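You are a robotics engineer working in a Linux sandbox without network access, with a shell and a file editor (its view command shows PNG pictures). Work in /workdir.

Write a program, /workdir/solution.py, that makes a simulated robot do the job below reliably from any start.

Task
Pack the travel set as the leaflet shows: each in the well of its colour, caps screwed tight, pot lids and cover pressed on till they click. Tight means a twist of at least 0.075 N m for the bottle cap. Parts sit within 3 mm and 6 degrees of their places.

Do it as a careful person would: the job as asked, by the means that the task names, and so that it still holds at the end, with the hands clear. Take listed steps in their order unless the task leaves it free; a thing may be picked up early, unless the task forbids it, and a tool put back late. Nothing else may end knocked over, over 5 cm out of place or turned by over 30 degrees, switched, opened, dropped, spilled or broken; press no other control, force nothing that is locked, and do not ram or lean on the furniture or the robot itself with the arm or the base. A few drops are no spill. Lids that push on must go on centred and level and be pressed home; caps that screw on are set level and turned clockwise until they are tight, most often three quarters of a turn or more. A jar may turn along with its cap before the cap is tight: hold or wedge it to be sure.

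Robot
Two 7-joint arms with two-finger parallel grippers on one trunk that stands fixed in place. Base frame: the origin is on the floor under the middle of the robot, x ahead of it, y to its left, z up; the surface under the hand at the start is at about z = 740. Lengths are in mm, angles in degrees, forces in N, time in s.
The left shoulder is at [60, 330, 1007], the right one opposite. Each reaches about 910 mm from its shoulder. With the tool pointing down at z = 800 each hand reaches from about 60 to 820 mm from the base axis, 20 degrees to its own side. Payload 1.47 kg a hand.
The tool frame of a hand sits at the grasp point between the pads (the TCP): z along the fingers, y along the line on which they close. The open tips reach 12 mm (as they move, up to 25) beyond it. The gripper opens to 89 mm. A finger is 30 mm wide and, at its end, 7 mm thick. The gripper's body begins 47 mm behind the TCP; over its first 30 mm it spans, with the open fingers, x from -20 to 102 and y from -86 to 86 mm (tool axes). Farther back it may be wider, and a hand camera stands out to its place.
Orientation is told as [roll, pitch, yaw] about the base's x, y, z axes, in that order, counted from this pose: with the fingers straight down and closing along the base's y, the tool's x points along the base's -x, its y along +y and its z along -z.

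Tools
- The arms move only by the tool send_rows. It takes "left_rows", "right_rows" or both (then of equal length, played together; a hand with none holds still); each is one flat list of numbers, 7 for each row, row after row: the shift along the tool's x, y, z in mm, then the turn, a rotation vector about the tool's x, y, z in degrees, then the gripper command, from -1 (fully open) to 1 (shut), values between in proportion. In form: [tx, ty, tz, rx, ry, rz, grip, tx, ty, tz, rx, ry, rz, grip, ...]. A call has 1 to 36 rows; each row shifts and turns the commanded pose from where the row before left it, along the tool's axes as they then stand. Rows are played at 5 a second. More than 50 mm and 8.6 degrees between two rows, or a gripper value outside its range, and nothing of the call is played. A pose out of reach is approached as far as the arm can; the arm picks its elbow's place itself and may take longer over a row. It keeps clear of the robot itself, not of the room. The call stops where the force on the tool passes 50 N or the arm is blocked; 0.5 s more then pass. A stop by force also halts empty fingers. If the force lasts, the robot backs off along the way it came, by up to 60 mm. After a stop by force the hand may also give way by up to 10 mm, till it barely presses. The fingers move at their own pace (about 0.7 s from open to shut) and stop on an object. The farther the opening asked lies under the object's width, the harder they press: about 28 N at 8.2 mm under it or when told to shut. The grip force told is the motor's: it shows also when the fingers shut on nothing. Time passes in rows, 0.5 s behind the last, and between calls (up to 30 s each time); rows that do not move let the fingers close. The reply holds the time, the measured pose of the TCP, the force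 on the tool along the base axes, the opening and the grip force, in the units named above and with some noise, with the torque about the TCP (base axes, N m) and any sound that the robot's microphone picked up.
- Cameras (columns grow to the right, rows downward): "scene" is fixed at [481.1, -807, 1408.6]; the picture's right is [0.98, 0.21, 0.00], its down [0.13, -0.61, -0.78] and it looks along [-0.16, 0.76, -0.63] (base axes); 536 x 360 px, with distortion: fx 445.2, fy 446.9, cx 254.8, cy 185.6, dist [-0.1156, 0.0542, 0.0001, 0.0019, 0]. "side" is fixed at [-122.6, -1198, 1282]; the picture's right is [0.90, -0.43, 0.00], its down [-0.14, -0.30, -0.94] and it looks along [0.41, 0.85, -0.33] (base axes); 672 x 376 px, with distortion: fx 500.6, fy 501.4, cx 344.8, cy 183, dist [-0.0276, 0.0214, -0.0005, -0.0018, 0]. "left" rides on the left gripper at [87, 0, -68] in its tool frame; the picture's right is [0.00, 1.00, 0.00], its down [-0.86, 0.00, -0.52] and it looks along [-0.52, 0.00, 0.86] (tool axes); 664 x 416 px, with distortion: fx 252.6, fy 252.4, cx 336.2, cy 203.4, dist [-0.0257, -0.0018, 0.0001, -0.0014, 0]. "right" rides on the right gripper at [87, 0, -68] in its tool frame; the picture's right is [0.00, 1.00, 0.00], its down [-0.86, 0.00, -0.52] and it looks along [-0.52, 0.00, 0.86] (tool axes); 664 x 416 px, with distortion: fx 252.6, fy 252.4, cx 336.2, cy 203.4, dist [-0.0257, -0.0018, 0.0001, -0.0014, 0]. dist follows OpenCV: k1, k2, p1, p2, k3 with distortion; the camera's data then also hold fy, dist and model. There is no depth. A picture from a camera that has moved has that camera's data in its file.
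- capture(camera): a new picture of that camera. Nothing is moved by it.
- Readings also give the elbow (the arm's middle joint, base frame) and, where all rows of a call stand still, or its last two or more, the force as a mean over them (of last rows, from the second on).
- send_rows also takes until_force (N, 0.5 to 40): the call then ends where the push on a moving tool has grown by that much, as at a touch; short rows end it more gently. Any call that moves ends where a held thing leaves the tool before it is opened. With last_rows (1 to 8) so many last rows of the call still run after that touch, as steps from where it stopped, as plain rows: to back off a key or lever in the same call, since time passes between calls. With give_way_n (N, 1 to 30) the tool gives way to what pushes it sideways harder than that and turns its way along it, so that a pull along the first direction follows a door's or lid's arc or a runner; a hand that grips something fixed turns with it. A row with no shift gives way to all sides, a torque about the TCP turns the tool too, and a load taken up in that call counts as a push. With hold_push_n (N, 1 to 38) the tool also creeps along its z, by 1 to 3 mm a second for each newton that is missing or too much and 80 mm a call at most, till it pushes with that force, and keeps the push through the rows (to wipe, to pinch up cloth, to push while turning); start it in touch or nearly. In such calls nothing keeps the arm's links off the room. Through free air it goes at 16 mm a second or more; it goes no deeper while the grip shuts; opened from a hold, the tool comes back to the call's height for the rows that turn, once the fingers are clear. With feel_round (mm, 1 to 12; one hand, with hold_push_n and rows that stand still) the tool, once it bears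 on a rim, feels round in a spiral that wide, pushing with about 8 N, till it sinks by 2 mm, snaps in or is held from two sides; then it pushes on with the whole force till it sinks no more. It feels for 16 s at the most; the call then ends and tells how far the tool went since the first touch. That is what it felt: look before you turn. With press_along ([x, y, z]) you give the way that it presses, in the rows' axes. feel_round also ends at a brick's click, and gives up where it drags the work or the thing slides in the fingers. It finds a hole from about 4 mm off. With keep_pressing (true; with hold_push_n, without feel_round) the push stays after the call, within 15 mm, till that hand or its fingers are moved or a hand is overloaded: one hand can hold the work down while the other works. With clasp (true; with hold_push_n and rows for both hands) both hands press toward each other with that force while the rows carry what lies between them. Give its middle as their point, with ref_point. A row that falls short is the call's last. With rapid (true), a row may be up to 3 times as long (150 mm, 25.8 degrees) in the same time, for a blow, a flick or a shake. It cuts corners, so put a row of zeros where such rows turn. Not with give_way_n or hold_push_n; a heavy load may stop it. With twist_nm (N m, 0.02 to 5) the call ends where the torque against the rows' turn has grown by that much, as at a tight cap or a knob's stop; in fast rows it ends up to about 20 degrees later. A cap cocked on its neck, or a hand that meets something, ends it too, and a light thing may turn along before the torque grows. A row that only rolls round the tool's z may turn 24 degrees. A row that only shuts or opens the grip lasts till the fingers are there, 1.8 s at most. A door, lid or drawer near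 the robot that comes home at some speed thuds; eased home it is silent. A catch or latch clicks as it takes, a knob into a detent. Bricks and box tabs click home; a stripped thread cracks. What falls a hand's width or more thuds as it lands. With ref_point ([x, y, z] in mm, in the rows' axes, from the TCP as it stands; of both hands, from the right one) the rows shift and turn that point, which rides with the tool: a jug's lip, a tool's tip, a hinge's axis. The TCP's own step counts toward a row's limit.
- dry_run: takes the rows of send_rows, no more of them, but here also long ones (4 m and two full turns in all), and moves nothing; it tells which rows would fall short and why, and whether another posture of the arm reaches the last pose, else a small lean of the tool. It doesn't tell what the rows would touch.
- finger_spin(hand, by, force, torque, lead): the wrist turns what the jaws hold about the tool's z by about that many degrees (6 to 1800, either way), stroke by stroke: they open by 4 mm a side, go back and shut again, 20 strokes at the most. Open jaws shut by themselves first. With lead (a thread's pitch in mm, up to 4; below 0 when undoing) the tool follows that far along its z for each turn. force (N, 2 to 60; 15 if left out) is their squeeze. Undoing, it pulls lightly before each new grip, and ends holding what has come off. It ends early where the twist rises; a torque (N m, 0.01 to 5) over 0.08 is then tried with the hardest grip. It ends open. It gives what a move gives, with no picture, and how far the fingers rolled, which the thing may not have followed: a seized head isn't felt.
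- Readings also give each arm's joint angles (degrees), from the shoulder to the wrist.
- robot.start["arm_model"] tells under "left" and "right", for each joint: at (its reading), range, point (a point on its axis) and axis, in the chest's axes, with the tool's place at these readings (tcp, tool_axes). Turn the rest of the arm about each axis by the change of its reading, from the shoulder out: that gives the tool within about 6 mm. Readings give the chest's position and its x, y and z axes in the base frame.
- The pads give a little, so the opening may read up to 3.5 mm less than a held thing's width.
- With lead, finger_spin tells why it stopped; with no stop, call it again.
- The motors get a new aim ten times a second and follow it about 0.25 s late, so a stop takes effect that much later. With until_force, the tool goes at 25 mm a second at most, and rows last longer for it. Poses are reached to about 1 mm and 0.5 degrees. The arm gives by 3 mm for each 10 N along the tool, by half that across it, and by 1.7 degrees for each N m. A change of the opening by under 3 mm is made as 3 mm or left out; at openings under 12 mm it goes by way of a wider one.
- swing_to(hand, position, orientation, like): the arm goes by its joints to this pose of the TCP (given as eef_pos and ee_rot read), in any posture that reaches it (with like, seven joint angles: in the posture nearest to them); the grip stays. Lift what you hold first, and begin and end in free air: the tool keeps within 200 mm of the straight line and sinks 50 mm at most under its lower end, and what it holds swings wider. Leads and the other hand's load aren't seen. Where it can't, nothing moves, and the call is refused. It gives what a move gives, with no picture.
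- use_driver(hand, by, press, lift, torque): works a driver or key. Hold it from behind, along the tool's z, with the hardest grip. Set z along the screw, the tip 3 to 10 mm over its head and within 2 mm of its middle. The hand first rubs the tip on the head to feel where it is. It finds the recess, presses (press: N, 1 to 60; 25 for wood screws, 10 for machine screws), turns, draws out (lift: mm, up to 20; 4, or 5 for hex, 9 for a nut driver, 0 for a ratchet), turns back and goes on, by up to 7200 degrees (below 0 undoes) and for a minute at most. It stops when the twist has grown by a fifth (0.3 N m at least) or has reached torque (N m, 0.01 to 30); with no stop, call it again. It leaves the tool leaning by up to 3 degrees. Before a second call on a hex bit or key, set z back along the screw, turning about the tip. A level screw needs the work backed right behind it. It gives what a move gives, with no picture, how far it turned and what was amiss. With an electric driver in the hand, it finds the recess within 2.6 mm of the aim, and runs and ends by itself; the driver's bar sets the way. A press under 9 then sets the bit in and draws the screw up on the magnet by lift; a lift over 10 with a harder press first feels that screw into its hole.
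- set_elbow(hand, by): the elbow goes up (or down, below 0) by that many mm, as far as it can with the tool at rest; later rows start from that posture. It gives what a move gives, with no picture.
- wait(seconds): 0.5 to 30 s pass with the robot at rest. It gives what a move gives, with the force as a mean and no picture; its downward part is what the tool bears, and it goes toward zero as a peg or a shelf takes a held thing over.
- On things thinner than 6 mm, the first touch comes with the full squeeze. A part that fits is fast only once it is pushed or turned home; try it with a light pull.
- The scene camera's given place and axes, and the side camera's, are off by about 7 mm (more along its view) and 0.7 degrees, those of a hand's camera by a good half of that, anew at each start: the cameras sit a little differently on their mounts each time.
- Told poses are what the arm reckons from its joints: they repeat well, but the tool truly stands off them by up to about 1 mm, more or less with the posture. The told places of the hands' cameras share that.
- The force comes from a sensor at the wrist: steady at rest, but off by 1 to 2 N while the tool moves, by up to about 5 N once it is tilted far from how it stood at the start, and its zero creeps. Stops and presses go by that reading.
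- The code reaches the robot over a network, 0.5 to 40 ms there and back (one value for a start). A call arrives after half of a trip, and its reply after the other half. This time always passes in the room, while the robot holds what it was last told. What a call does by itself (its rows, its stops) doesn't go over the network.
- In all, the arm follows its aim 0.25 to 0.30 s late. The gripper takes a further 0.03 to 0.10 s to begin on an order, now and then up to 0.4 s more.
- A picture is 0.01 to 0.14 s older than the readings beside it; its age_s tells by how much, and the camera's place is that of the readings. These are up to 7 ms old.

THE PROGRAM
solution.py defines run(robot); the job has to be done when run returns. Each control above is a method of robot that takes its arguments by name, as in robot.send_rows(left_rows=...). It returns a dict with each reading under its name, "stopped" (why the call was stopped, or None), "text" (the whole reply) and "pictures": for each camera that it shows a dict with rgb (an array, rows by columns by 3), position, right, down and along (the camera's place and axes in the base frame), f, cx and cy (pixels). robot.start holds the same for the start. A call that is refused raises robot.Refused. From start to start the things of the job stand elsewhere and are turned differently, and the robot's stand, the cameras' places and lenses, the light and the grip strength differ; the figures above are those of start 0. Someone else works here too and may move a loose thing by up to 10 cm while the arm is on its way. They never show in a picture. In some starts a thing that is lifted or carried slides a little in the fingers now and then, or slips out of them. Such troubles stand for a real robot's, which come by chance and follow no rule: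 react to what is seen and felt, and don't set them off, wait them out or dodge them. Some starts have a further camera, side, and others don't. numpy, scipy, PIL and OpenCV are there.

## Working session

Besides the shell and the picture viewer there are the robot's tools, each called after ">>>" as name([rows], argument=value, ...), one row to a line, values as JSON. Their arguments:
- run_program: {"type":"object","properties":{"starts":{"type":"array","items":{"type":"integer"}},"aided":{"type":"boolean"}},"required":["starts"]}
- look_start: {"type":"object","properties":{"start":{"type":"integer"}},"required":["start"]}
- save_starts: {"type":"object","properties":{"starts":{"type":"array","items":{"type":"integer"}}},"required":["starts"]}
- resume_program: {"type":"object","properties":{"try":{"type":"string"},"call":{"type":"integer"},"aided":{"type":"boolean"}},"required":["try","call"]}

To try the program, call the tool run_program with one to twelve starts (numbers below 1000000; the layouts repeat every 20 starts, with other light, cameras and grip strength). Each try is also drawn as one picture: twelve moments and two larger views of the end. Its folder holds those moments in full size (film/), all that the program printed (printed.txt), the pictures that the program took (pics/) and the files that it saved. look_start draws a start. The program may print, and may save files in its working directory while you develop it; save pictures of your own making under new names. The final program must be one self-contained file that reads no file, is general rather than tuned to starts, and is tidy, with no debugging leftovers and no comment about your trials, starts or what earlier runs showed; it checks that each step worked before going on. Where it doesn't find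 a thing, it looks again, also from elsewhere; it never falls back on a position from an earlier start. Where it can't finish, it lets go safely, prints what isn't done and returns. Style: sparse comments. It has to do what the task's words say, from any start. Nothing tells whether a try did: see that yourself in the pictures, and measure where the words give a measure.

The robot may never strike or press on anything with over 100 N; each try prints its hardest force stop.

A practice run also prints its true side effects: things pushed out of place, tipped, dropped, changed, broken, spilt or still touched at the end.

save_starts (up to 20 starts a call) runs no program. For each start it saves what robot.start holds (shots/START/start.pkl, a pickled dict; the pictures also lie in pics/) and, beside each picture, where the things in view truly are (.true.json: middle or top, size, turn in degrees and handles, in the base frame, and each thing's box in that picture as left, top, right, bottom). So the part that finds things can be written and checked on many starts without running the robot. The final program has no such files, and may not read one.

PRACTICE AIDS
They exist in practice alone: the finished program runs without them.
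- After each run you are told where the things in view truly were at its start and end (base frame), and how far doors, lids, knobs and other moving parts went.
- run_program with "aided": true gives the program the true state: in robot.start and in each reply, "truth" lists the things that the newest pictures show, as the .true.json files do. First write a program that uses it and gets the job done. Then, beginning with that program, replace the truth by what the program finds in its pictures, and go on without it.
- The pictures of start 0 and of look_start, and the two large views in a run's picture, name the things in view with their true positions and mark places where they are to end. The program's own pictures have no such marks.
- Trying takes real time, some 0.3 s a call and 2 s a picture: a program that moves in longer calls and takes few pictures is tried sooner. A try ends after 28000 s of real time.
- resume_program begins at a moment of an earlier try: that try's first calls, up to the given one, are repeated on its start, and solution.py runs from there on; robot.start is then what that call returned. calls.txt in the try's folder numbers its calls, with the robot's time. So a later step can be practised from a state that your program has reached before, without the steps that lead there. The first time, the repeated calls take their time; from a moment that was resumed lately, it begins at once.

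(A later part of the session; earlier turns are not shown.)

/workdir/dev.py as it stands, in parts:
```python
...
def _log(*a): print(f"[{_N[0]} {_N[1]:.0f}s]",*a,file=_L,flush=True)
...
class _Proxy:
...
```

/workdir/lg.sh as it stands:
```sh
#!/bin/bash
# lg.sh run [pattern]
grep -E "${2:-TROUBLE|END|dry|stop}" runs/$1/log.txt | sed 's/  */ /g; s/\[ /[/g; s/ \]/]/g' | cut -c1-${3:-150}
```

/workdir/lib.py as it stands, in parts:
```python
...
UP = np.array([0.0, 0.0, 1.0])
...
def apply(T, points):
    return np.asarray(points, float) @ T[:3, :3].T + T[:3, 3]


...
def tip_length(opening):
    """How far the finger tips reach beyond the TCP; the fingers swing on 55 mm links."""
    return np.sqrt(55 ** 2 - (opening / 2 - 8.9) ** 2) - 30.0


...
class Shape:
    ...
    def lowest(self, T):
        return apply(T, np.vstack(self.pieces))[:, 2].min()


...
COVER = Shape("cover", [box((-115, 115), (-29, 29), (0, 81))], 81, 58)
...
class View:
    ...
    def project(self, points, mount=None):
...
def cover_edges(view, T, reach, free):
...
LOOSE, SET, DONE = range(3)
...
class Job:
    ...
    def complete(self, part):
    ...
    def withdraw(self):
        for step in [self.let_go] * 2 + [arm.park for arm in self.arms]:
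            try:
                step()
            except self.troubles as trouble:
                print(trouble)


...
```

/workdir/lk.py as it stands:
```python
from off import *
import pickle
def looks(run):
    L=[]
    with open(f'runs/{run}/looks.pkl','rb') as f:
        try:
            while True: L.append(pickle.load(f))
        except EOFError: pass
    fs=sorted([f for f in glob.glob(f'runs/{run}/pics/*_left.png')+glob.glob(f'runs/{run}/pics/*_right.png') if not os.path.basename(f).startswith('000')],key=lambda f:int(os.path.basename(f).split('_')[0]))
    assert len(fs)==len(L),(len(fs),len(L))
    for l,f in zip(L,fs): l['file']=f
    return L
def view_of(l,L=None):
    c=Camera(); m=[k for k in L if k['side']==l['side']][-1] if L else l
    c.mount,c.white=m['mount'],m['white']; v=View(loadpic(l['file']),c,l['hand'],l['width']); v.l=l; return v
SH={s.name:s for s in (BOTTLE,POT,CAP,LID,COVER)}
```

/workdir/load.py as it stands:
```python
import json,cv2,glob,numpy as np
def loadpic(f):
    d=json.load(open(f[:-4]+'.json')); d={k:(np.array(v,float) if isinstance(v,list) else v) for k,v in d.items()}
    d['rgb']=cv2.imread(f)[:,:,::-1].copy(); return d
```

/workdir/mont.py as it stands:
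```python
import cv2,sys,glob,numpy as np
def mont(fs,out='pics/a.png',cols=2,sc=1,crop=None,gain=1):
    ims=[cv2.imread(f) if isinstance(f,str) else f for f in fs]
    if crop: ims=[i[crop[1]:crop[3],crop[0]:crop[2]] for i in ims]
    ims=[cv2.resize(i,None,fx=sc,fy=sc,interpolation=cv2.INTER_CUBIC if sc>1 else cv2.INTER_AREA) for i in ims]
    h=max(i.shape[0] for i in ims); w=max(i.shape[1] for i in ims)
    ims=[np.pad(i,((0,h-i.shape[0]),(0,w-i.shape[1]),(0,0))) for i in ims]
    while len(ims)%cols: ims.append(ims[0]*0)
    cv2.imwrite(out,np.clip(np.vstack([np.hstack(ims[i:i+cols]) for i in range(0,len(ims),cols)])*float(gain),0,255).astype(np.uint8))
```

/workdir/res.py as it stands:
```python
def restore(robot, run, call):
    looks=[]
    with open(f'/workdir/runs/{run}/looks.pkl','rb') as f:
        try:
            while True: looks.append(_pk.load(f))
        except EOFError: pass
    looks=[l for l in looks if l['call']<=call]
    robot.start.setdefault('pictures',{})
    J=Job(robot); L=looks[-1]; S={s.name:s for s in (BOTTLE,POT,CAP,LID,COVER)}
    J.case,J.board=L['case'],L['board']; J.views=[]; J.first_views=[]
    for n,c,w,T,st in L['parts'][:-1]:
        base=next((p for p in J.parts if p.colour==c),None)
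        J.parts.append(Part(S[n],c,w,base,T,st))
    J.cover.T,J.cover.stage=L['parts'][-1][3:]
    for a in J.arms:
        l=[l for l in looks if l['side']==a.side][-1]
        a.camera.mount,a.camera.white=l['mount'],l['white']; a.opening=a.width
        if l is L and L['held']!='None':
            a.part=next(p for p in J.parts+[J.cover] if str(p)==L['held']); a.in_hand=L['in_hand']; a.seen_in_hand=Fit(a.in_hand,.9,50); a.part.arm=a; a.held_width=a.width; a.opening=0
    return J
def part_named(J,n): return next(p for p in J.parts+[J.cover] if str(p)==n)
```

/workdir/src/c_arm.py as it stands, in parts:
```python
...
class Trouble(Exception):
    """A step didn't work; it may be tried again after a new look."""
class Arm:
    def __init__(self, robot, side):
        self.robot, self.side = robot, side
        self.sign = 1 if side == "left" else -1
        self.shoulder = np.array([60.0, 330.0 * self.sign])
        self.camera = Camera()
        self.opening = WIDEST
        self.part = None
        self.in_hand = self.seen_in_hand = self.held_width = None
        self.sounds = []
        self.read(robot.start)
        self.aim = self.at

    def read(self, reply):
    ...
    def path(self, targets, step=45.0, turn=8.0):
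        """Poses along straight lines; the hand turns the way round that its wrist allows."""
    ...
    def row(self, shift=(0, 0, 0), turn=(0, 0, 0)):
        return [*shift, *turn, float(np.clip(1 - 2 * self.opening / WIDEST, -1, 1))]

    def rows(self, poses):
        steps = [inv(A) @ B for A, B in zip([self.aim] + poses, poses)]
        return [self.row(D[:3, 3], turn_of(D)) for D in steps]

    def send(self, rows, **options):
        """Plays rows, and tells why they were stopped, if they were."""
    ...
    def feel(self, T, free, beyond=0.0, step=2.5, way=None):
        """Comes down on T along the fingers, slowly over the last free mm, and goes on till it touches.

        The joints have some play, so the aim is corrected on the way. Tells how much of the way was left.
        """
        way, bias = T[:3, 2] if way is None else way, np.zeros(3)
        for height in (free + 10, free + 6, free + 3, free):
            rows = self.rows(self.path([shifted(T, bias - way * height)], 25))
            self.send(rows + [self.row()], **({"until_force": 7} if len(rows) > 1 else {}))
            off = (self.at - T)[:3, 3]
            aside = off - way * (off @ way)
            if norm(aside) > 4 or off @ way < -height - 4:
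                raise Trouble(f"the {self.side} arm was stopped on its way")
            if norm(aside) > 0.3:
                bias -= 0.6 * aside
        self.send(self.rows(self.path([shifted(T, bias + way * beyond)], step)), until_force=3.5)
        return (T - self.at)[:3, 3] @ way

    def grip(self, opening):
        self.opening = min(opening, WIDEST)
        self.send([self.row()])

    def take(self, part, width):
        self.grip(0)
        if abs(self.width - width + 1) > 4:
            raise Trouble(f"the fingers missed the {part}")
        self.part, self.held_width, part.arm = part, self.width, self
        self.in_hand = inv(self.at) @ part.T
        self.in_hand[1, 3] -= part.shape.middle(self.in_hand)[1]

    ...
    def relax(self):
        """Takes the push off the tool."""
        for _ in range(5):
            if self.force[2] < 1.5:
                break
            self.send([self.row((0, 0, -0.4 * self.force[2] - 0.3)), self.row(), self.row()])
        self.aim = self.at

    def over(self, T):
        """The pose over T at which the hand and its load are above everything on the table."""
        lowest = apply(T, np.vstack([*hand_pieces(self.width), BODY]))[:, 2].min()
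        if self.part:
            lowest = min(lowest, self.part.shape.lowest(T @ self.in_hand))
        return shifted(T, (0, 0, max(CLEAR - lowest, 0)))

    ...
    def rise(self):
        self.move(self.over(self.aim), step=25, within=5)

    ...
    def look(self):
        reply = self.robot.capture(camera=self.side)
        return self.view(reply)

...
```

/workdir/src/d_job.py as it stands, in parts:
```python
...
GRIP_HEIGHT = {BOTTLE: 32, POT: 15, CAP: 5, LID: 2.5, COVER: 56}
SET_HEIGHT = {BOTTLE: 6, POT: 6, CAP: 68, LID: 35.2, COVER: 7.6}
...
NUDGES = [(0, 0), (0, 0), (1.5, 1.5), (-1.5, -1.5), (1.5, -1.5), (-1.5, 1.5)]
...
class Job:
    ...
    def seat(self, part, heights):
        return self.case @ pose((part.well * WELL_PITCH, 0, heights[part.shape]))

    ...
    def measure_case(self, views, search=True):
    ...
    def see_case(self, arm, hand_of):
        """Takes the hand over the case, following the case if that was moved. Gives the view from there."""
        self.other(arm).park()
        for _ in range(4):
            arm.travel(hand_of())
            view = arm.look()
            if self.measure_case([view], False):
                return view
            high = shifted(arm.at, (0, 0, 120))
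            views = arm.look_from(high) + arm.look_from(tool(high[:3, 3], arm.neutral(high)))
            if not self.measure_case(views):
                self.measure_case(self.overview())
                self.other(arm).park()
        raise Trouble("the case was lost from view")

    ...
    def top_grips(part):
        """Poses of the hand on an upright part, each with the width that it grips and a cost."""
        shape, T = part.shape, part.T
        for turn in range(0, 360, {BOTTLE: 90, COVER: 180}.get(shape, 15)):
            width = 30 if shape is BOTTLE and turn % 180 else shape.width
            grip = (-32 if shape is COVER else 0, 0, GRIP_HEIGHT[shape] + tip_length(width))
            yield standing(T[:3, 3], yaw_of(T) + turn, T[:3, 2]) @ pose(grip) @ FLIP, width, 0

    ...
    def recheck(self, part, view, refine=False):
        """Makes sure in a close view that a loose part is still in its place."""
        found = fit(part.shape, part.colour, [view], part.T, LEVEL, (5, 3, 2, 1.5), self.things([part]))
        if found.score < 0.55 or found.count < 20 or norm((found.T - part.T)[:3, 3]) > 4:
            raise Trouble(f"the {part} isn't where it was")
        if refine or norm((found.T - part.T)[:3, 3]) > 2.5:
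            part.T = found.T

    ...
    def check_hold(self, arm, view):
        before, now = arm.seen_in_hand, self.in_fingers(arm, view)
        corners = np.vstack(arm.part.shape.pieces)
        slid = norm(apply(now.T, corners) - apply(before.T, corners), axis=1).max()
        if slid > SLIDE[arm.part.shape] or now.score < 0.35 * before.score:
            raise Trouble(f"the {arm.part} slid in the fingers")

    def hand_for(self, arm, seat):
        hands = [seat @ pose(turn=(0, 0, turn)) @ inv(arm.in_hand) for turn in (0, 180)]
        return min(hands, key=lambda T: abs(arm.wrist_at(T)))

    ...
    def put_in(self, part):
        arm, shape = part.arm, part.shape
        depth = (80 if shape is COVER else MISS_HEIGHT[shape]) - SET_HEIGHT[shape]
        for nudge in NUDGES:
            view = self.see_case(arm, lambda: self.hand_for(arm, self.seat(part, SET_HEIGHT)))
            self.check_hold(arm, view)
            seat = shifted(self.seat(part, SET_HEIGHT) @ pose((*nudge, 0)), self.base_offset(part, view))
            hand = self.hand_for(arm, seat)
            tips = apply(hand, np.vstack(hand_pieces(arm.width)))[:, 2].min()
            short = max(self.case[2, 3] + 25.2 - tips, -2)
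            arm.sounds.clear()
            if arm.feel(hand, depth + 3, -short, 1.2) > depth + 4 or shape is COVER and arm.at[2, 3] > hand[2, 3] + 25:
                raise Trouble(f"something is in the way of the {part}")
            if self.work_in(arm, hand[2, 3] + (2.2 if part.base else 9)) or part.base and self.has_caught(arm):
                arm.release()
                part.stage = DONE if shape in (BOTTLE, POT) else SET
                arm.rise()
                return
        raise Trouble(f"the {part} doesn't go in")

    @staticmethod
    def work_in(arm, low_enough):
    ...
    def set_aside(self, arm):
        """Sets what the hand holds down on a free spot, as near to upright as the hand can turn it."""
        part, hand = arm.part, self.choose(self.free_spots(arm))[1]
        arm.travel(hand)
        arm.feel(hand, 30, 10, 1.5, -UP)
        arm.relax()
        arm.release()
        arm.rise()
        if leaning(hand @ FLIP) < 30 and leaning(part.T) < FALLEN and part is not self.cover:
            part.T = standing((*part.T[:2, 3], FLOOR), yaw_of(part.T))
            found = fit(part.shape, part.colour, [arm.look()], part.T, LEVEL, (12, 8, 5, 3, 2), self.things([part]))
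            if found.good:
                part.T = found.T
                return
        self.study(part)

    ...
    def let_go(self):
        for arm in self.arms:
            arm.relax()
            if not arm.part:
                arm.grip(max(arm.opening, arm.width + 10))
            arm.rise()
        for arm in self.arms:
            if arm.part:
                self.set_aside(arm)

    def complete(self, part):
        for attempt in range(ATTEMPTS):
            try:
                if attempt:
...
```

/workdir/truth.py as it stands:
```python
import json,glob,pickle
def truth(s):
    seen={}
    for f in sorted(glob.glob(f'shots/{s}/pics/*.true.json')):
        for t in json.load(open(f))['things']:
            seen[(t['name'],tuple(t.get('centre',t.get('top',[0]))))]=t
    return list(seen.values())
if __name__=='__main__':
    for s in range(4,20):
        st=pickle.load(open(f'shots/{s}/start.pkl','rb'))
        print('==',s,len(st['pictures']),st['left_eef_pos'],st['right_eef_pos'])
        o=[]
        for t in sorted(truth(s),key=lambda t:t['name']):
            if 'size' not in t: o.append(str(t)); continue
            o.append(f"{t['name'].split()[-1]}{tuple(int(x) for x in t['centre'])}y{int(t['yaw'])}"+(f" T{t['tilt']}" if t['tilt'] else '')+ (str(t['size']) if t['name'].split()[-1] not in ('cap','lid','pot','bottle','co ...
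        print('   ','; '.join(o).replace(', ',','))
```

```bash
cd /workdir; python - <<'E'
import re
def sub(f,a,b):
    s=open(f).read(); assert s.count(a)==1,(s.count(a),a); open(f,'w').write(s.replace(a,b))
J='src/d_job.py'; A='src/c_arm.py'
sub(J,"""            grip = (-32 if shape is COVER else 0, 0, GRIP_HEIGHT[shape] + tip_length(width))
""","""            grip = (0, 0, GRIP_HEIGHT[shape] + tip_length(width))
""")
sub(J,"""            view = arm.look()
            if self.measure_case([view], False):
                return view
""","""            view = arm.look()
            if arm.part:
                self.check_hold(arm, view)
            if self.measure_case([view], False):
                return view
""")
sub(J,"""        for nudge in NUDGES:
            view = self.see_case(arm, lambda: self.hand_for(arm, self.seat(part, SET_HEIGHT)))
            self.check_hold(arm, view)
""","""        arm.rise()
        self.check_hold(arm, arm.look())
        for nudge in NUDGES[:2 if shape is COVER else None]:
            view = self.see_case(arm, lambda: self.hand_for(arm, self.seat(part, SET_HEIGHT)))
""")
sub(J,"""        if found.score < 0.55 or found.count < 20 or norm((found.T - part.T)[:3, 3]) > 4:
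            raise Trouble(f"the {part} isn't where it was")
        if refine or norm((found.T - part.T)[:3, 3]) > 2.5:
""","""        shift = norm((found.T - part.T)[:3, 3])
        if found.score < (0.55 if shift < 4 else 0.85) or found.count < 20 or shift > 7:
            raise Trouble(f"the {part} isn't where it was")
        if refine or shift > 2.5:
""")
sub(J,"""        arm.feel(hand, 30, 10, 1.5, -UP)
        arm.relax()
""","""        if arm.feel(hand, 30 + arm.droop, 10, 1.5, -UP) > 10 and arm.droop:
            arm.send(arm.rows(arm.path([hand], 2.5)), until_force=10)
        arm.relax()
""")
sub(J,"""            if not arm.part:
                arm.grip(max(arm.opening, arm.width + 10))
            arm.rise()
""","""            if arm.part:
                arm.droop = np.ptp(arm.part.shape.skin, axis=0).max() / 2
            else:
                arm.grip(max(arm.opening, arm.width + 10))
            arm.rise()
""")
sub(A,"""        self.in_hand = self.seen_in_hand = self.held_width = None
""","""        self.in_hand = self.seen_in_hand = self.held_width = None
        self.droop = 0.0  # how much lower than reckoned its load may hang
""")
sub(A,"""        self.part, self.held_width, part.arm = part, self.width, self
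""","""        self.part, self.held_width, self.droop, part.arm = part, self.width, 0.0, self
""")
sub(A,"""self.part.shape.lowest(T @ self.in_hand))""","""self.part.shape.lowest(T @ self.in_hand) - self.droop)""")
sub(A,"""            self.send(rows + [self.row()], **({"until_force": 7} if len(rows) > 1 else {}))
            off = (self.at - T)[:3, 3]
            aside = off - way * (off @ way)
            if norm(aside) > 4 or off @ way < -height - 4:
                raise Trouble(f"the {self.side} arm was stopped on its way")
            if norm(aside) > 0.3:
                bias -= 0.6 * aside
""","""            stopped = self.send(rows + [self.row()], **({"until_force": 7} if len(rows) > 1 else {}))
            off = (self.at - T)[:3, 3]
            aside = off - way * (off @ way)
            if norm(aside) > 4 or off @ way < -height - 4:
                if stopped or height < free + 5:
                    raise Trouble(f"the {self.side} arm was stopped on its way")
                self.aim = self.at
            elif norm(aside) > 0.3:
                bias -= 0.6 * aside
""")
E
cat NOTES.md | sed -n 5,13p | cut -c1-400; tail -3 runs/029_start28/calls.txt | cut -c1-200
```

```text
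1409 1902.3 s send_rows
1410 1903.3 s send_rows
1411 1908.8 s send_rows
```

```bash
cd /workdir && grep -m1 "PACK cover" runs/029_start{28,31,34,22,38}/log.txt; cat > t14.py <<'E'
def which(robot):
    import glob,json
    for run,call in json.load(open('/workdir/resume.json')):
        line=open(f'/workdir/runs/{run}/calls_full.txt').read().split('\n')[:call]
        for l in line[::-1]:
            if ' send_rows ' in l:
                side=l.split()[2]; p=eval(l[l.index('['):l.index(']')+1])
                if norm(np.subtract(p,robot.start[side+'_eef_pos']))<1.5: return run,call
                break
    raise RuntimeError('no match')
def run(robot):
    robot=_Proxy(robot); J=restore(robot,*which(robot))
    try:
        for p in J.parts+[J.cover]:
            if p.stage!=DONE: J.complete(p)
    except J.troubles as t: print(t)
    J.withdraw(); _log('END',[str(p) for p in J.parts+[J.cover] if p.stage!=DONE])
E
cat build.py
```

```text
runs/029_start28/log.txt:[464 728s] PACK cover
runs/029_start31/log.txt:[593 930s] PACK cover
runs/029_start34/log.txt:[620 950s] PACK cover
runs/029_start22/log.txt:[452 668s] PACK cover
runs/029_start38/log.txt:[511 795s] PACK cover
import glob,sys
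src=''.join(open(f).read() for f in sorted(glob.glob('src/[a-y]_*.py')))
open('lib.py','w').write(src)
if len(sys.argv)>1:
    open('solution.py','w').write(src+''.join('\n\n'+open(f).read() for f in sys.argv[1:] if f!='final'))
```

```bash
cd /workdir && echo '[["029_start28",464],["029_start31",593],["029_start34",620],["029_start22",452],["029_start38",511]]' > resume.json && python build.py dev.py res.py t14.py && sed -n 462,466p runs/029_start28/calls.txt
```

```text
462 726.2 s send_rows
463 727.6 s send_rows
464 727.6 s capture
465 727.8 s dry_run
466 734.0 s send_rows
```

>>> resume_program(try="029_start28", call=464, aided=true)

```text
start 28: the program ran to its end; ended at 1149 s after 281 calls; force stops 0; side effects: none; picture: runs/030_start28/film.png
truly, at the start (base frame, mm): travel case middle [453.0, -65.0, 758.0], turned -90.0 degrees; travel bottle middle [496.0, -286.0, 774.0], turned 93.0 degrees; cream pot middle [355.0, 12.0, 763.0], turned -76.0 degrees; travel bottle middle [341.0, -112.0, 780.0], turned 81.0 degrees; cream pot middle [343.0, -202.0, 763.0], turned 111.0 degrees; travel bottle middle [400.0, -279.0, 774.0], turned 34.0 degrees; bottle cap middle [289.0, -283.0, 748.0], turned -179.0 degrees; pot lid middle [313.0, 146.0, 746.0], turned -21.0 degrees; bottle cap middle [294.0, -187.0, 754.0], turned 93.0 degrees; pot lid middle [302.0, -16.0, 752.0], turned 87.0 degrees; bottle cap middle [444.0, 142.0, 748.0], turned -112.0 degrees; case cover middle [562.0, -33.0, 775.0], turned 91.0 degrees; black work board middle [428.0, -65.0, 743.0], turned -90.0 degrees; travel leaflet middle [767.0, -61.0, 873.0], turned -84.0 degrees; yellow t-shirt middle [382.0, -552.0, 763.0], its own corners (two of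 the hem, then the upper outer ends) [[293.0, -572.0, 742.0], [363.0, -631.0, 755.0], [438.0, -640.0, 751.0], [347.0, -451.0, 741.0]], the middle of its top edge [489.0, -585.0, 754.0], 24% lying open; folded white t-shirt middle [618.0, -564.0, 770.0], turned -89.0 degrees
truly, at the end (base frame, mm): travel case middle [454.0, -59.0, 758.0], turned -92.0 degrees; travel bottle middle [456.0, 27.0, 786.0], turned 86.0 degrees; cream pot middle [455.0, -15.0, 769.0], turned -127.0 degrees; travel bottle middle [454.0, -59.0, 786.0], turned 86.0 degrees; cream pot middle [452.0, -101.0, 769.0], turned 170.0 degrees; travel bottle middle [451.0, -145.0, 786.0], turned 86.0 degrees; bottle cap middle [456.0, 27.0, 817.0], turned 159.0 degrees; pot lid middle [455.0, -15.0, 786.0], turned -71.0 degrees; bottle cap middle [454.0, -59.0, 817.0], turned 171.0 degrees; pot lid middle [452.0, -101.0, 786.0], turned 121.0 degrees; bottle cap middle [451.0, -145.0, 817.0], turned -179.0 degrees; case cover middle [454.0, -59.0, 792.0], turned 88.0 degrees; yellow t-shirt middle [382.0, -552.0, 763.0], its own corners (two of the hem, then the upper outer ends) [[293.0, -572.0, 742.0], [363.0, -631.0, 755.0], [438.0, -640.0, 751.0], [347.0, -451.0, 741.0]], the middle of its top edge [489.0, -585.0, 754.0], 24% lying open; folded white t-shirt middle [618.0, -564.0, 770.0], turned -89.0 degrees; folded teal t-shirt middle [624.0, -558.0, 750.0], turned -91.0 degrees
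the cover slid in the fingers
the cover slid in the fingers
```

```bash
cd /workdir && ./lg.sh 030_start28 "." 150 | grep -v "fit measure_case" | head -70
```

```text
[0 0s] PACK cover
[15 747s] found cover stage 0 [562.9 -32.4 773.5] y90.7 t89.8 true [563.0, -33.0, 775.0] t90
[18 755s] fit recheck cover 1 [563.1 -31.9 773.5] y90.7 t89.8 d [0.2 0.5 -0.] [-0. -0. 0.1] s0.99 n189
[23 762s] feel hand_over_cover right [563.2 -92.4 799.7] left 0.2 off [0. 0.4] [-0.4 0.3 -0.1]
[24 763s] take cover right w80.8 yaw 91 pitch 0 j7 77.9 [-59.7 0. 26.9]
[33 782s] feel hand_over_cover left [399.7 6.1 956.5] left 0.2 off [-0.3 0.3] [-0.9 0.6 0.7]
[34 784s] take cover left w58.1 yaw 180 pitch 0 j7 -23.7 [0.3 0. 37.3]
[46 808s] feel set_aside left [339.1 -64. 824.9] left 1.5 off [-0. -0.2] [-0.6 0.8 1.]
[52 817s] TRUE new case cover [339.0, -64.0, 786.0] tilt 0
[64 830s] found cover stage 0 [338.4 -63.5 785.7] y-90.0 t0.0 true [339.0, -64.0, 786.0] t0
[67 834s] fit recheck cover 1 [338.5 -64.1 785.7] y-90.1 t0.0 d [0.2 -0.6 -0.] [0. -0. -0.] s1.00 n172
[72 841s] feel pick right [338.3 -63.5 823.3] left 0.9 off [-0. -0.1] [-0.2 0.3 -0.1]
[73 842s] take cover right w58.1 yaw -90 pitch -0 j7 -47.3 [-0.1 0. 38.]
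[74 842s] TRUE held cover off [-0.5 -0.5 -1.3] tilt 0 est 0
[74 842s] fit learn_hold cover 1 [338.1 -63.8 785.7] y-90.0 t0.1 d [-0.3 -0.4 -0.] [-0. 0. -0.] s0.58 n44
[77 845s] TRUE held cover off [-1.5 -1.3 19.8] tilt 1 est 0
[77 845s] HOLD cover slid 5.3 s0.97>0.14
[77 845s] TROUBLE the cover slid in the fingers
[89 875s] feel set_aside right [339.4 -63.3 844.9] left 20.8 off [0.7 0.5] [-0.2 0.3 0.3]
[107 897s] found cover stage 0 [337.1 -63.8 785.3] y-89.9 t0.0 true [338.0, -65.0, 786.0] t0
[127 921s] found cover stage 0 [337.5 -63.9 785.4] y-90.1 t0.2 true [338.0, -65.0, 786.0] t0
[127 921s] PACK cover
[143 940s] found cover stage 0 [337.3 -63.8 785.6] y-89.9 t0.1 true [338.0, -65.0, 786.0] t0
[147 951s] fit recheck cover 1 [338.7 -64.3 785.6] y-89.9 t0.1 d [1.4 -0.5 -0.] [0. 0. 0.] s0.99 n172
[152 958s] feel pick left [337.1 -63.9 822.8] left 0.5 off [0.1 0.1] [-0.5 0.3 0.9]
[153 959s] take cover left w58.1 yaw 90 pitch 0 j7 -68.8 [0. 0. 37.5]
[154 959s] TRUE held cover off [1.2 0.1 -1.4] tilt 0 est 0
[154 959s] fit learn_hold cover 1 [337.2 -63.8 785.6] y-90.0 t0.2 d [-0. -0.1 0.] [-0. 0. -0.] s0.70 n52
[157 962s] TRUE held cover off [0.2 -0.2 -1.1] tilt 0 est 0
[157 962s] HOLD cover slid 3.4 s0.92>0.59
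[157 962s] TROUBLE the cover slid in the fingers
[169 994s] feel set_aside left [339.2 -64.2 823.1] left -0.5 off [0. -0.3] [-0.2 -0.5 1.2]
[187 1016s] found cover stage 0 [339.1 -64.1 785.6] y-90.0 t0.1 true [339.0, -65.0, 786.0] t0
[213 1050s] found cover stage 0 [327.1 -64.7 773.6] y90.1 t90.0 true [339.0, -65.0, 786.0] t0
[213 1050s] PACK cover
[229 1076s] found cover stage 0 [339. -64. 784.8] y-89.9 t0.1 true [339.0, -65.0, 786.0] t0
[232 1080s] fit recheck cover 1 [339.3 -65.5 784.8] y-89.9 t0.1 d [0.3 -1.5 0.] [0. 0. -0.] s1.00 n174
[237 1087s] feel pick right [339.1 -64.2 822.3] left 0.8 off [-0.2 0.] [-0.2 0.5 -0.3]
[238 1089s] take cover right w58.1 yaw -90 pitch 0 j7 -48.8 [-0.4 0. 37.7]
[239 1089s] TRUE held cover off [-1. -0.1 -2.2] tilt 0 est 0
[239 1089s] fit learn_hold cover 1 [338.6 -64. 784.8] y-89.9 t0.3 d [-0. -0.5 -0.] [-0. 0. -0.] s0.75 n57
[242 1092s] TRUE held cover off [-1.2 -0.4 -1.6] tilt 0 est 0
[242 1092s] HOLD cover slid 0.5 s0.96>0.99
[245 1094s] TRUE held cover off [-0.9 0.3 -1.9] tilt 0 est 0
[245 1094s] HOLD cover slid 0.1 s0.96>0.90
[251 1112s] feel put_in right [452.5 -57.4 829.5] left -2.3 off [0.1 -0.7] [0. 0.5 -0.5]
[254 1114s] TRUE new case cover [453.0, -59.0, 793.0] tilt 0
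[260 1124s] feel press right [453. -57.3 858.7] left 0.5 off [0.3 0.3] [-0.6 0. 0.5]
[266 1131s] ['heard: snap'] ['press', 'pack', '_p']
[281 1149s] END []
```

```bash
cd /workdir && cat off.py | head -40; cat > v22.py <<'E'
from lk import *
import sys
L=looks(sys.argv[1]); ims=[]
for l in L:
    if l['call'] in map(int,sys.argv[2:]):
        v=view_of(l); im=v.raw.copy(); T=l['hand']@l['in_hand']
        for e in cover_edges(v,T,4,v.free):
            for p in v.project(apply(T,e.points)): cv2.circle(im,tuple(p.round().astype(int).tolist()),1,(255,0,0),-1)
        ims.append(im)
from PIL import Image
Image.fromarray(np.vstack([np.hstack(ims[i:i+2]) for i in range(0,len(ims),2)])).save('/tmp/a.png')
E
python v22.py 030_start28 74 77 154 157
```

```text
import glob,json,time,os,re
from lib import *
from load import loadpic
from mont import mont
from truth import truth
_c=np.eye(4); _c[:3,3]=[87,0,-68]; _r=np.array([0,1,0.]); _a=unit(np.array([-.515,0,.857])); _c[:3,:3]=np.stack([_r,np.cross(_a,_r),_a],1)
def mkview(f,cams,opening=88.8):
    p=loadpic(f); side='left' if 'left' in os.path.basename(f) else 'right'
    T=np.eye(4); T[:3]=np.stack([p['right'],p['down'],p['along'],p['position']],1)
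    v=View(p,cams[side],T@inv(_c),opening); v.name=os.path.basename(f)[:-4]; v.side=side; return v
def views(run,cams): return [mkview(f,cams) for f in sorted(glob.glob(f'runs/{run}/pics/*_left.png')+glob.glob(f'runs/{run}/pics/*_right.png'))]
def draw(v,items,sc=1,gain=1.3,free=False):
    im=np.clip(v.raw[:,:,::-1]*gain,0,255).astype(np.uint8)
    if free: im[v.free==0]=im[v.free==0]//2+np.uint8([60,0,0])
    im=cv2.resize(im,None,fx=sc,fy=sc,interpolation=cv2.INTER_CUBIC)
    for sh,T in items:
        if sh is CASE: P=[apply(T,CASE_POINTS)]
        else: P=[v.outline(apply(T,p))[0] for p in sh.pieces]+([apply(T,ring(sh.foil,sh.height,24))] if sh.foil else [])
        for u in v.project(np.vstack(P)):
            if abs(u).max()<3000: cv2.circle(im,tuple(((u+.5)*sc-.5).round().astype(int)),0 if sc<2 else 1,(0,0,255),-1)
    return im
def desc(sh,T):
    return f"{apply(T,(0,0,sh.height/2)).round(1)} yaw {yaw_of(T):.1f} tilt {between(T[:3,2],UP):.1f}"Traceback (most recent call last):
  File "/workdir/v22.py", line 3, in <module>
    L=looks(sys.argv[1]); ims=[]
  File "/workdir/lk.py", line 10, in looks
    assert len(fs)==len(L),(len(fs),len(L))
           ^^^^^^^^^^^^^^^
AssertionError: (57, 56)
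```

View /tmp/a.png

```text
The path /tmp/a.png does not exist. Please provide a valid path.
```

```bash
cd /workdir && sed -i 's/    assert len(fs)==len(L),(len(fs),len(L))/    fs=fs[len(fs)-len(L):]/' lk.py && python v22.py 030_start28 74 77 154 157
```

```text
(no output)
```

View /tmp/a.png

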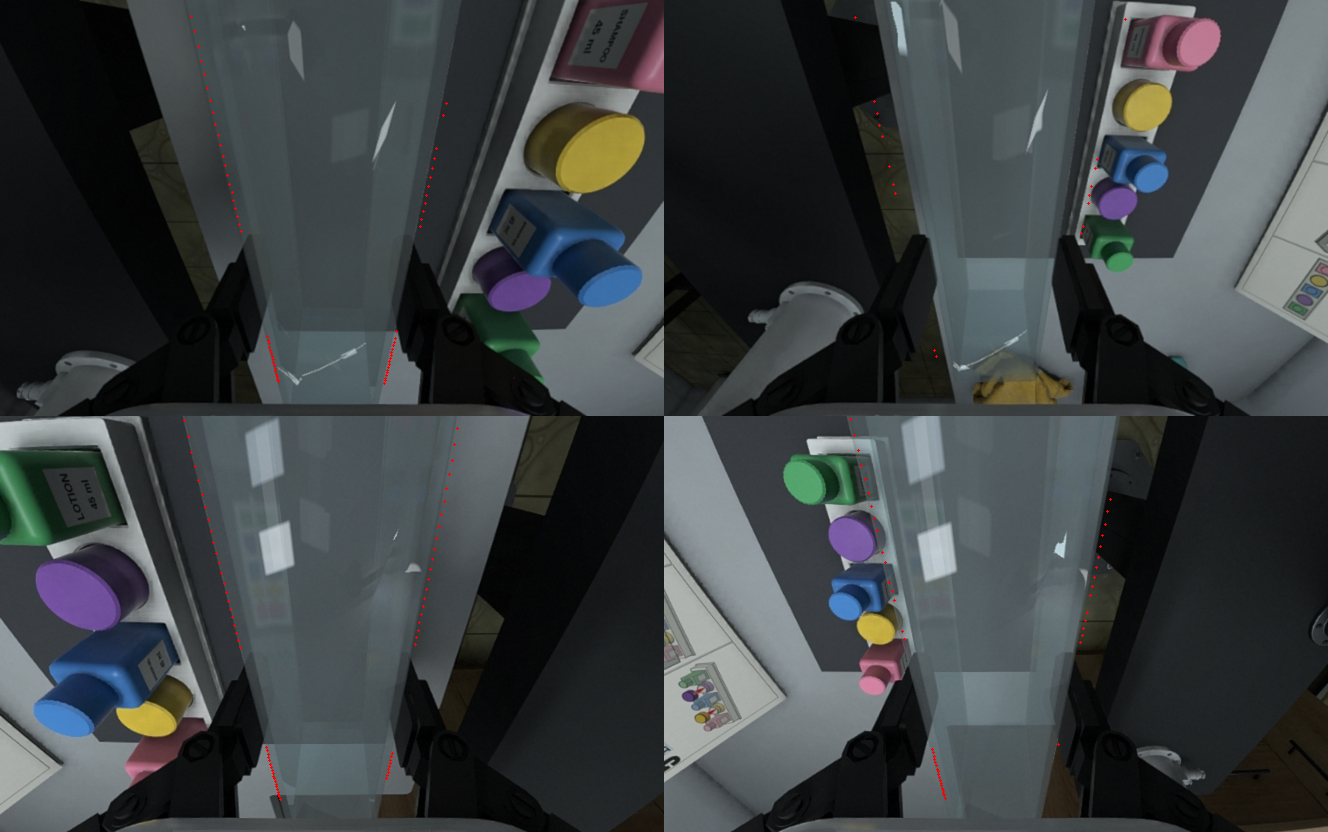

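```bash
cd /workdir && cat > ed.py <<'E'
def sub(f,a,b):
    f={'J':'src/d_job.py','A':'src/c_arm.py','V':'src/b_vision.py','G':'src/a_geo.py'}.get(f,f)
    s=open(f).read(); assert s.count(a)==1,(s.count(a),a); open(f,'w').write(s.replace(a,b))
E
python - <<'E'
from ed import sub
sub('J',"LID: 1.5, COVER: 3}","LID: 1.5, COVER: 12}")
sub('J',"1.5, -UP) > 10 and arm.droop:","1.5, -UP) > 10:")
sub('A',"self.droop, part.arm = part, self.width, 0.0, self","self.droop, part.arm = part, self.width, 8.0, self")
E
python build.py dev.py res.py t14.py
```

```text
(no output)
```

>>> resume_program(try="029_start31", call=593, aided=true)

```text
start 31: the program ran to its end; ended at 1092 s after 115 calls; force stops 0; side effects: none; picture: runs/031_start31/film.png
truly, at the start (base frame, mm): travel case middle [403.0, -121.0, 758.0], turned -89.0 degrees; travel bottle middle [415.0, -342.0, 774.0], turned -42.0 degrees; cream pot middle [264.0, 90.0, 757.0], turned 128.0 degrees; travel bottle middle [332.0, -143.0, 780.0], turned -96.0 degrees; cream pot middle [300.0, -335.0, 757.0], turned 95.0 degrees; travel bottle middle [428.0, -269.0, 780.0], turned -106.0 degrees; bottle cap middle [241.0, -6.0, 754.0], turned -14.0 degrees; pot lid middle [406.0, 109.0, 746.0], turned -1.0 degrees; bottle cap middle [258.0, -212.0, 754.0], turned 32.0 degrees; pot lid middle [403.0, 32.0, 751.0], turned -83.0 degrees; bottle cap middle [322.0, -3.0, 754.0], turned -107.0 degrees; case cover middle [490.0, -120.0, 786.0], turned -89.0 degrees; black work board middle [378.0, -121.0, 743.0], turned -89.0 degrees; travel leaflet middle [669.0, -35.0, 873.0], turned -87.0 degrees
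truly, at the end (base frame, mm): travel case middle [405.0, -129.0, 758.0], turned -89.0 degrees; travel bottle middle [403.0, -43.0, 786.0], turned 89.0 degrees; cream pot middle [404.0, -86.0, 769.0], turned 83.0 degrees; travel bottle middle [405.0, -129.0, 786.0], turned -91.0 degrees; cream pot middle [405.0, -173.0, 769.0], turned -168.0 degrees; travel bottle middle [406.0, -215.0, 786.0], turned -92.0 degrees; bottle cap middle [403.0, -43.0, 817.0], turned 25.0 degrees; pot lid middle [404.0, -86.0, 786.0], turned -54.0 degrees; bottle cap middle [405.0, -129.0, 817.0], turned 10.0 degrees; pot lid middle [405.0, -173.0, 786.0], turned -110.0 degrees; bottle cap middle [406.0, -215.0, 817.0], turned -123.0 degrees; case cover middle [405.0, -129.0, 792.0], turned 91.0 degrees; yellow t-shirt middle [332.0, -602.0, 763.0], its own corners (two of the hem, then the upper outer ends) [[243.0, -622.0, 742.0], [313.0, -681.0, 755.0], [388.0, -690.0, 751.0], [297.0, -501.0, 741.0]], the middle of its top edge [439.0, -635.0, 754.0], 24% lying open; folded white t-shirt middle [568.0, -614.0, 770.0], turned -89.0 degrees; folded teal t-shirt middle [575.0, -608.0, 750.0], turned -91.0 degrees
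the cover slipped out of the fingers
```

>>> resume_program(try="029_start34", call=620, aided=true)

```text
start 34: the program ran to its end; ended at 1337 s after 297 calls; force stops 0; side effects: none; picture: runs/032_start34/film.png
truly, at the start (base frame, mm): travel case middle [453.0, -115.0, 758.0], turned -90.0 degrees; travel bottle middle [377.0, -90.0, 780.0], turned 7.0 degrees; cream pot middle [302.0, -114.0, 763.0], turned 51.0 degrees; travel bottle middle [318.0, -181.0, 780.0], turned 178.0 degrees; cream pot middle [340.0, -237.0, 763.0], turned -180.0 degrees; travel bottle middle [339.0, -312.0, 774.0], turned 102.0 degrees; bottle cap middle [318.0, 41.0, 753.0], turned 47.0 degrees; pot lid middle [519.0, 42.0, 750.0], turned 66.0 degrees; bottle cap middle [278.0, -236.0, 753.0], turned 119.0 degrees; pot lid middle [474.0, 135.0, 746.0], turned 132.0 degrees; bottle cap middle [302.0, -57.0, 754.0], turned 129.0 degrees; case cover middle [540.0, -115.0, 786.0], turned -90.0 degrees; black work board middle [428.0, -115.0, 743.0], turned -90.0 degrees; travel leaflet middle [753.0, -68.0, 873.0], turned -95.0 degrees
truly, at the end (base frame, mm): travel case middle [461.0, -112.0, 758.0], turned -92.0 degrees; travel bottle middle [463.0, -26.0, 786.0], turned 86.0 degrees; cream pot middle [463.0, -70.0, 769.0], turned 99.0 degrees; travel bottle middle [461.0, -112.0, 786.0], turned -94.0 degrees; cream pot middle [460.0, -155.0, 769.0], turned -118.0 degrees; travel bottle middle [459.0, -198.0, 786.0], turned 86.0 degrees; bottle cap middle [463.0, -26.0, 817.0], turned 55.0 degrees; pot lid middle [463.0, -70.0, 787.0], turned 103.0 degrees; bottle cap middle [461.0, -113.0, 817.0], turned 44.0 degrees; pot lid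 middle [460.0, -156.0, 787.0], turned 72.0 degrees; bottle cap middle [459.0, -198.0, 817.0], turned 164.0 degrees; case cover middle [598.0, -121.0, 773.0], turned -97.0 degrees; yellow t-shirt middle [382.0, -602.0, 763.0], its own corners (two of the hem, then the upper outer ends) [[293.0, -622.0, 742.0], [363.0, -681.0, 755.0], [438.0, -690.0, 751.0], [347.0, -501.0, 741.0]], the middle of its top edge [489.0, -635.0, 754.0], 24% lying open; folded white t-shirt middle [618.0, -614.0, 770.0], turned -89.0 degrees; folded teal t-shirt middle [625.0, -608.0, 750.0], turned -91.0 degrees
the cover slipped out of the fingers
no hand can get there
no hand can get there
no hand can get there
no hand can get there
no hand can get there
no hand can get there
gave up on the cover
```

```bash
cd /workdir && ./lg.sh 032_start34 "." 190 | grep -v "fit measure_case" | head -28; awk '$1>=29 && $1<=34' runs/032_start34/calls_full.txt | cut -c1-330;  ./lg.sh 031_start31 "." 190 | grep -v "fit measure_case" | head -12; awk '$1>=24 && $1<=29' runs/031_start31/calls_full.txt | cut -c1-330
```

```text
[0 0s] PACK cover
[16 971s] found cover stage 0 [543.4 -114.1 784.8] y-90.4 t0.1 true [543.0, -114.0, 786.0] t0
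[19 975s] fit recheck cover 1 [543.2 -116. 784.8] y-90.4 t0.1 d [-0.2 -1.9 -0.] [-0. 0. -0.] s0.99 n174
[24 982s] feel pick right [543.4 -114.1 822.2] left 0.7 off [-0. 0.1] [0.1 0.1 -0.6]
[25 984s] take cover right w58.1 yaw -90 pitch -0 j7 -62.9 [0.1 0. 37.6]
[26 984s] TRUE held cover off [0.1 0.8 -2.2] tilt 0 est 0
[26 984s] fit learn_hold cover 1 [543.5 -114.3 784.8] y-90.2 t0.1 d [-0.1 0.3 0.] [0. -0. 0.] s0.40 n31
[29 987s] TRUE held cover off [0.8 0.3 -1.5] tilt 0 est 0
[29 987s] HOLD cover slid 1.7 s0.62>0.72
[30 989s] ['heard: thud'] ['move', 'travel', 'see_case']
[30 989s] stop ['move', 'travel', 'see_case'] stopped in row 4 (right hand): the held thing left the tool; the commanded pose is now the measured one [0.01, 0.0, 0.0]
[30 989s] TROUBLE the cover slipped out of the fingers
[54 1015s] found cover stage 0 [596.4 -120.3 774.1] y83.6 t90.0 true [598.0, -121.0, 773.0] t95
[54 1015s] PACK cover
[70 1034s] found cover stage 0 [598.1 -122.2 770.4] y83.3 t90.4 true [598.0, -121.0, 773.0] t95
[70 1034s] TROUBLE no hand can get there
[100 1073s] found cover stage 0 [597. -122.1 772.] y83.3 t90.2 true [598.0, -121.0, 773.0] t95
[100 1073s] PACK cover
[116 1099s] found cover stage 0 [598.2 -122.2 770.3] y83.3 t90.4 true [598.0, -121.0, 773.0] t95
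[116 1099s] TROUBLE no hand can get there
[140 1127s] found cover stage 0 [596.5 -121.4 773.1] y83.4 t90.0 true [598.0, -121.0, 773.0] t95
[140 1127s] PACK cover
[156 1147s] found cover stage 0 [598.8 -122.2 771.] y83.4 t90.4 true [598.0, -121.0, 773.0] t95
[156 1147s] TROUBLE no hand can get there
[186 1185s] found cover stage 0 [597.3 -122.4 771.6] y83.3 t90.1 true [598.0, -121.0, 773.0] t95
[186 1185s] PACK cover
[202 1212s] found cover stage 0 [598.2 -122. 770.9] y83.4 t90.5 true [598.0, -121.0, 773.0] t95
[202 1212s] TROUBLE no hand can get there
29 capture right _lk<put_in<pack 
30 send_rows right move<travel<see_case [460.4, -113.4, 932.7] [0.2, -0.2, -91.6] F[-0.1, -0.1, -0.7] M[0.01, 0.0, 0.0] w0.4 f3.4 j[17.9, -0.7, 10.6, 123.6, -0.2, 56.9, -59.8] stopped in row 4 (right hand): the held thing left the tool; the commanded pose is now the measured one ['heard: thud']
31 send_rows left grip<let_go<complete [309.2, 479.7, 1017.7] [0.3, 0.0, -160.0] F[-0.7, 0.6, -0.6] M[-0.08, -0.11, 0.0] w22.4 f0.1 j[-128.6, 73.7, 133.8, 136.2, -45.5, 104.6, 40.3]  
32 send_rows left move<rise<let_go [309.2, 479.7, 1017.7] [0.3, 0.0, -160.0] F[-0.5, 0.5, -0.6] M[-0.06, -0.09, 0.0] w22.4 f0.1 j[-128.6, 73.7, 133.8, 136.2, -45.5, 104.6, 40.3]  
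33 send_rows right grip<let_go<complete [460.5, -113.3, 932.7] [0.1, -0.2, -91.5] F[0.1, 0.1, -0.4] M[-0.03, 0.02, 0.01] w9.9 f0.1 j[17.9, -0.6, 10.6, 123.5, -0.2, 57.1, -59.9]  
34 send_rows right move<rise<let_go [460.5, -113.3, 932.7] [0.1, -0.2, -91.5] F[0.1, 0.3, -0.3] M[-0.05, 0.01, 0.0] w9.9 f0.0 j[17.9, -0.6, 10.6, 123.5, -0.2, 57.1, -59.9]  
[0 0s] PACK cover
[15 950s] found cover stage 0 [492.1 -120.6 785.5] y-89.4 t0.1 true [491.0, -121.0, 786.0] t0
[18 955s] fit recheck cover 1 [491.9 -119.7 785.5] y-89.2 t0.1 d [-0.2 0.9 -0.] [-0. 0. 0.2] s0.93 n157
[23 962s] feel pick right [492.5 -120.5 822.4] left 0.2 off [0.1 0.4] [-0.3 0.8 -0.1]
[24 963s] take cover right w58.0 yaw -90 pitch -0 j7 -73.5 [0.2 -0. 37.3]
[25 963s] TRUE held cover off [-0.4 -0.2 -1.5] tilt 0 est 0
[25 963s] fit learn_hold cover 1 [491.9 -120.5 785.5] y-89.5 t0.0 d [0.1 -0.3 0.] [-0. 0. -0.] s0.76 n56
[27 966s] stop ['move', 'rise', 'put_in'] stopped in row 5 (right hand): the held thing left the tool; the commanded pose is now the measured one [-0.06, -0.11, -0.01]
[27 966s] TROUBLE the cover slipped out of the fingers
[51 993s] found cover stage 0 [497.8 -119.2 785.7] y-88.6 t0.2 true [498.0, -119.0, 786.0] t0
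[51 993s] PACK cover
[67 1012s] found cover stage 0 [499. -118.8 784.9] y-88.8 t0.3 true [498.0, -119.0, 786.0] t0
24 send_rows right grip<take<w [492.2, -120.7, 822.8] [0.0, -0.1, -89.5] F[0.0, 0.7, 0.6] M[-0.26, 0.01, 0.02] w58.0 f27.8 j[55.9, 16.3, -30.6, 125.0, 12.2, 41.6, -73.5]  
25 capture right _lk<learn_hold<pick 
26 send_rows right move<pick<fetch [492.0, -120.3, 842.9] [0.1, 0.2, -89.5] F[-0.6, 0.8, -1.0] M[-0.12, -0.09, 0.0] w58.0 f27.8 j[56.3, 13.7, -31.2, 124.4, 10.2, 44.2, -72.0]  
27 send_rows right move<rise<put_in [491.9, -120.9, 932.4] [0.4, 0.3, -89.7] F[-0.7, 0.4, -0.1] M[-0.06, -0.11, -0.01] w0.0 f21.6 j[56.7, 4.3, -31.6, 118.7, 2.8, 57.3, -66.6] stopped in row 5 (right hand): the held thing left the tool; the commanded pose is now the measured one 
28 send_rows left grip<let_go<complete [307.1, 480.3, 1020.6] [0.0, 0.2, -159.9] F[0.1, 0.1, 0.0] M[0.0, 0.02, 0.01] w56.0 f0.2 j[-56.9, -40.6, 19.2, 140.8, 12.7, 78.3, -24.6]  
29 send_rows left move<rise<let_go [307.1, 480.3, 1020.6] [0.0, 0.2, -159.9] F[0.1, 0.3, 0.0] M[-0.03, 0.02, 0.01] w56.0 f0.1 j[-56.9, -40.6, 19.2, 140.8, 12.7, 78.3, -24.6]  
```

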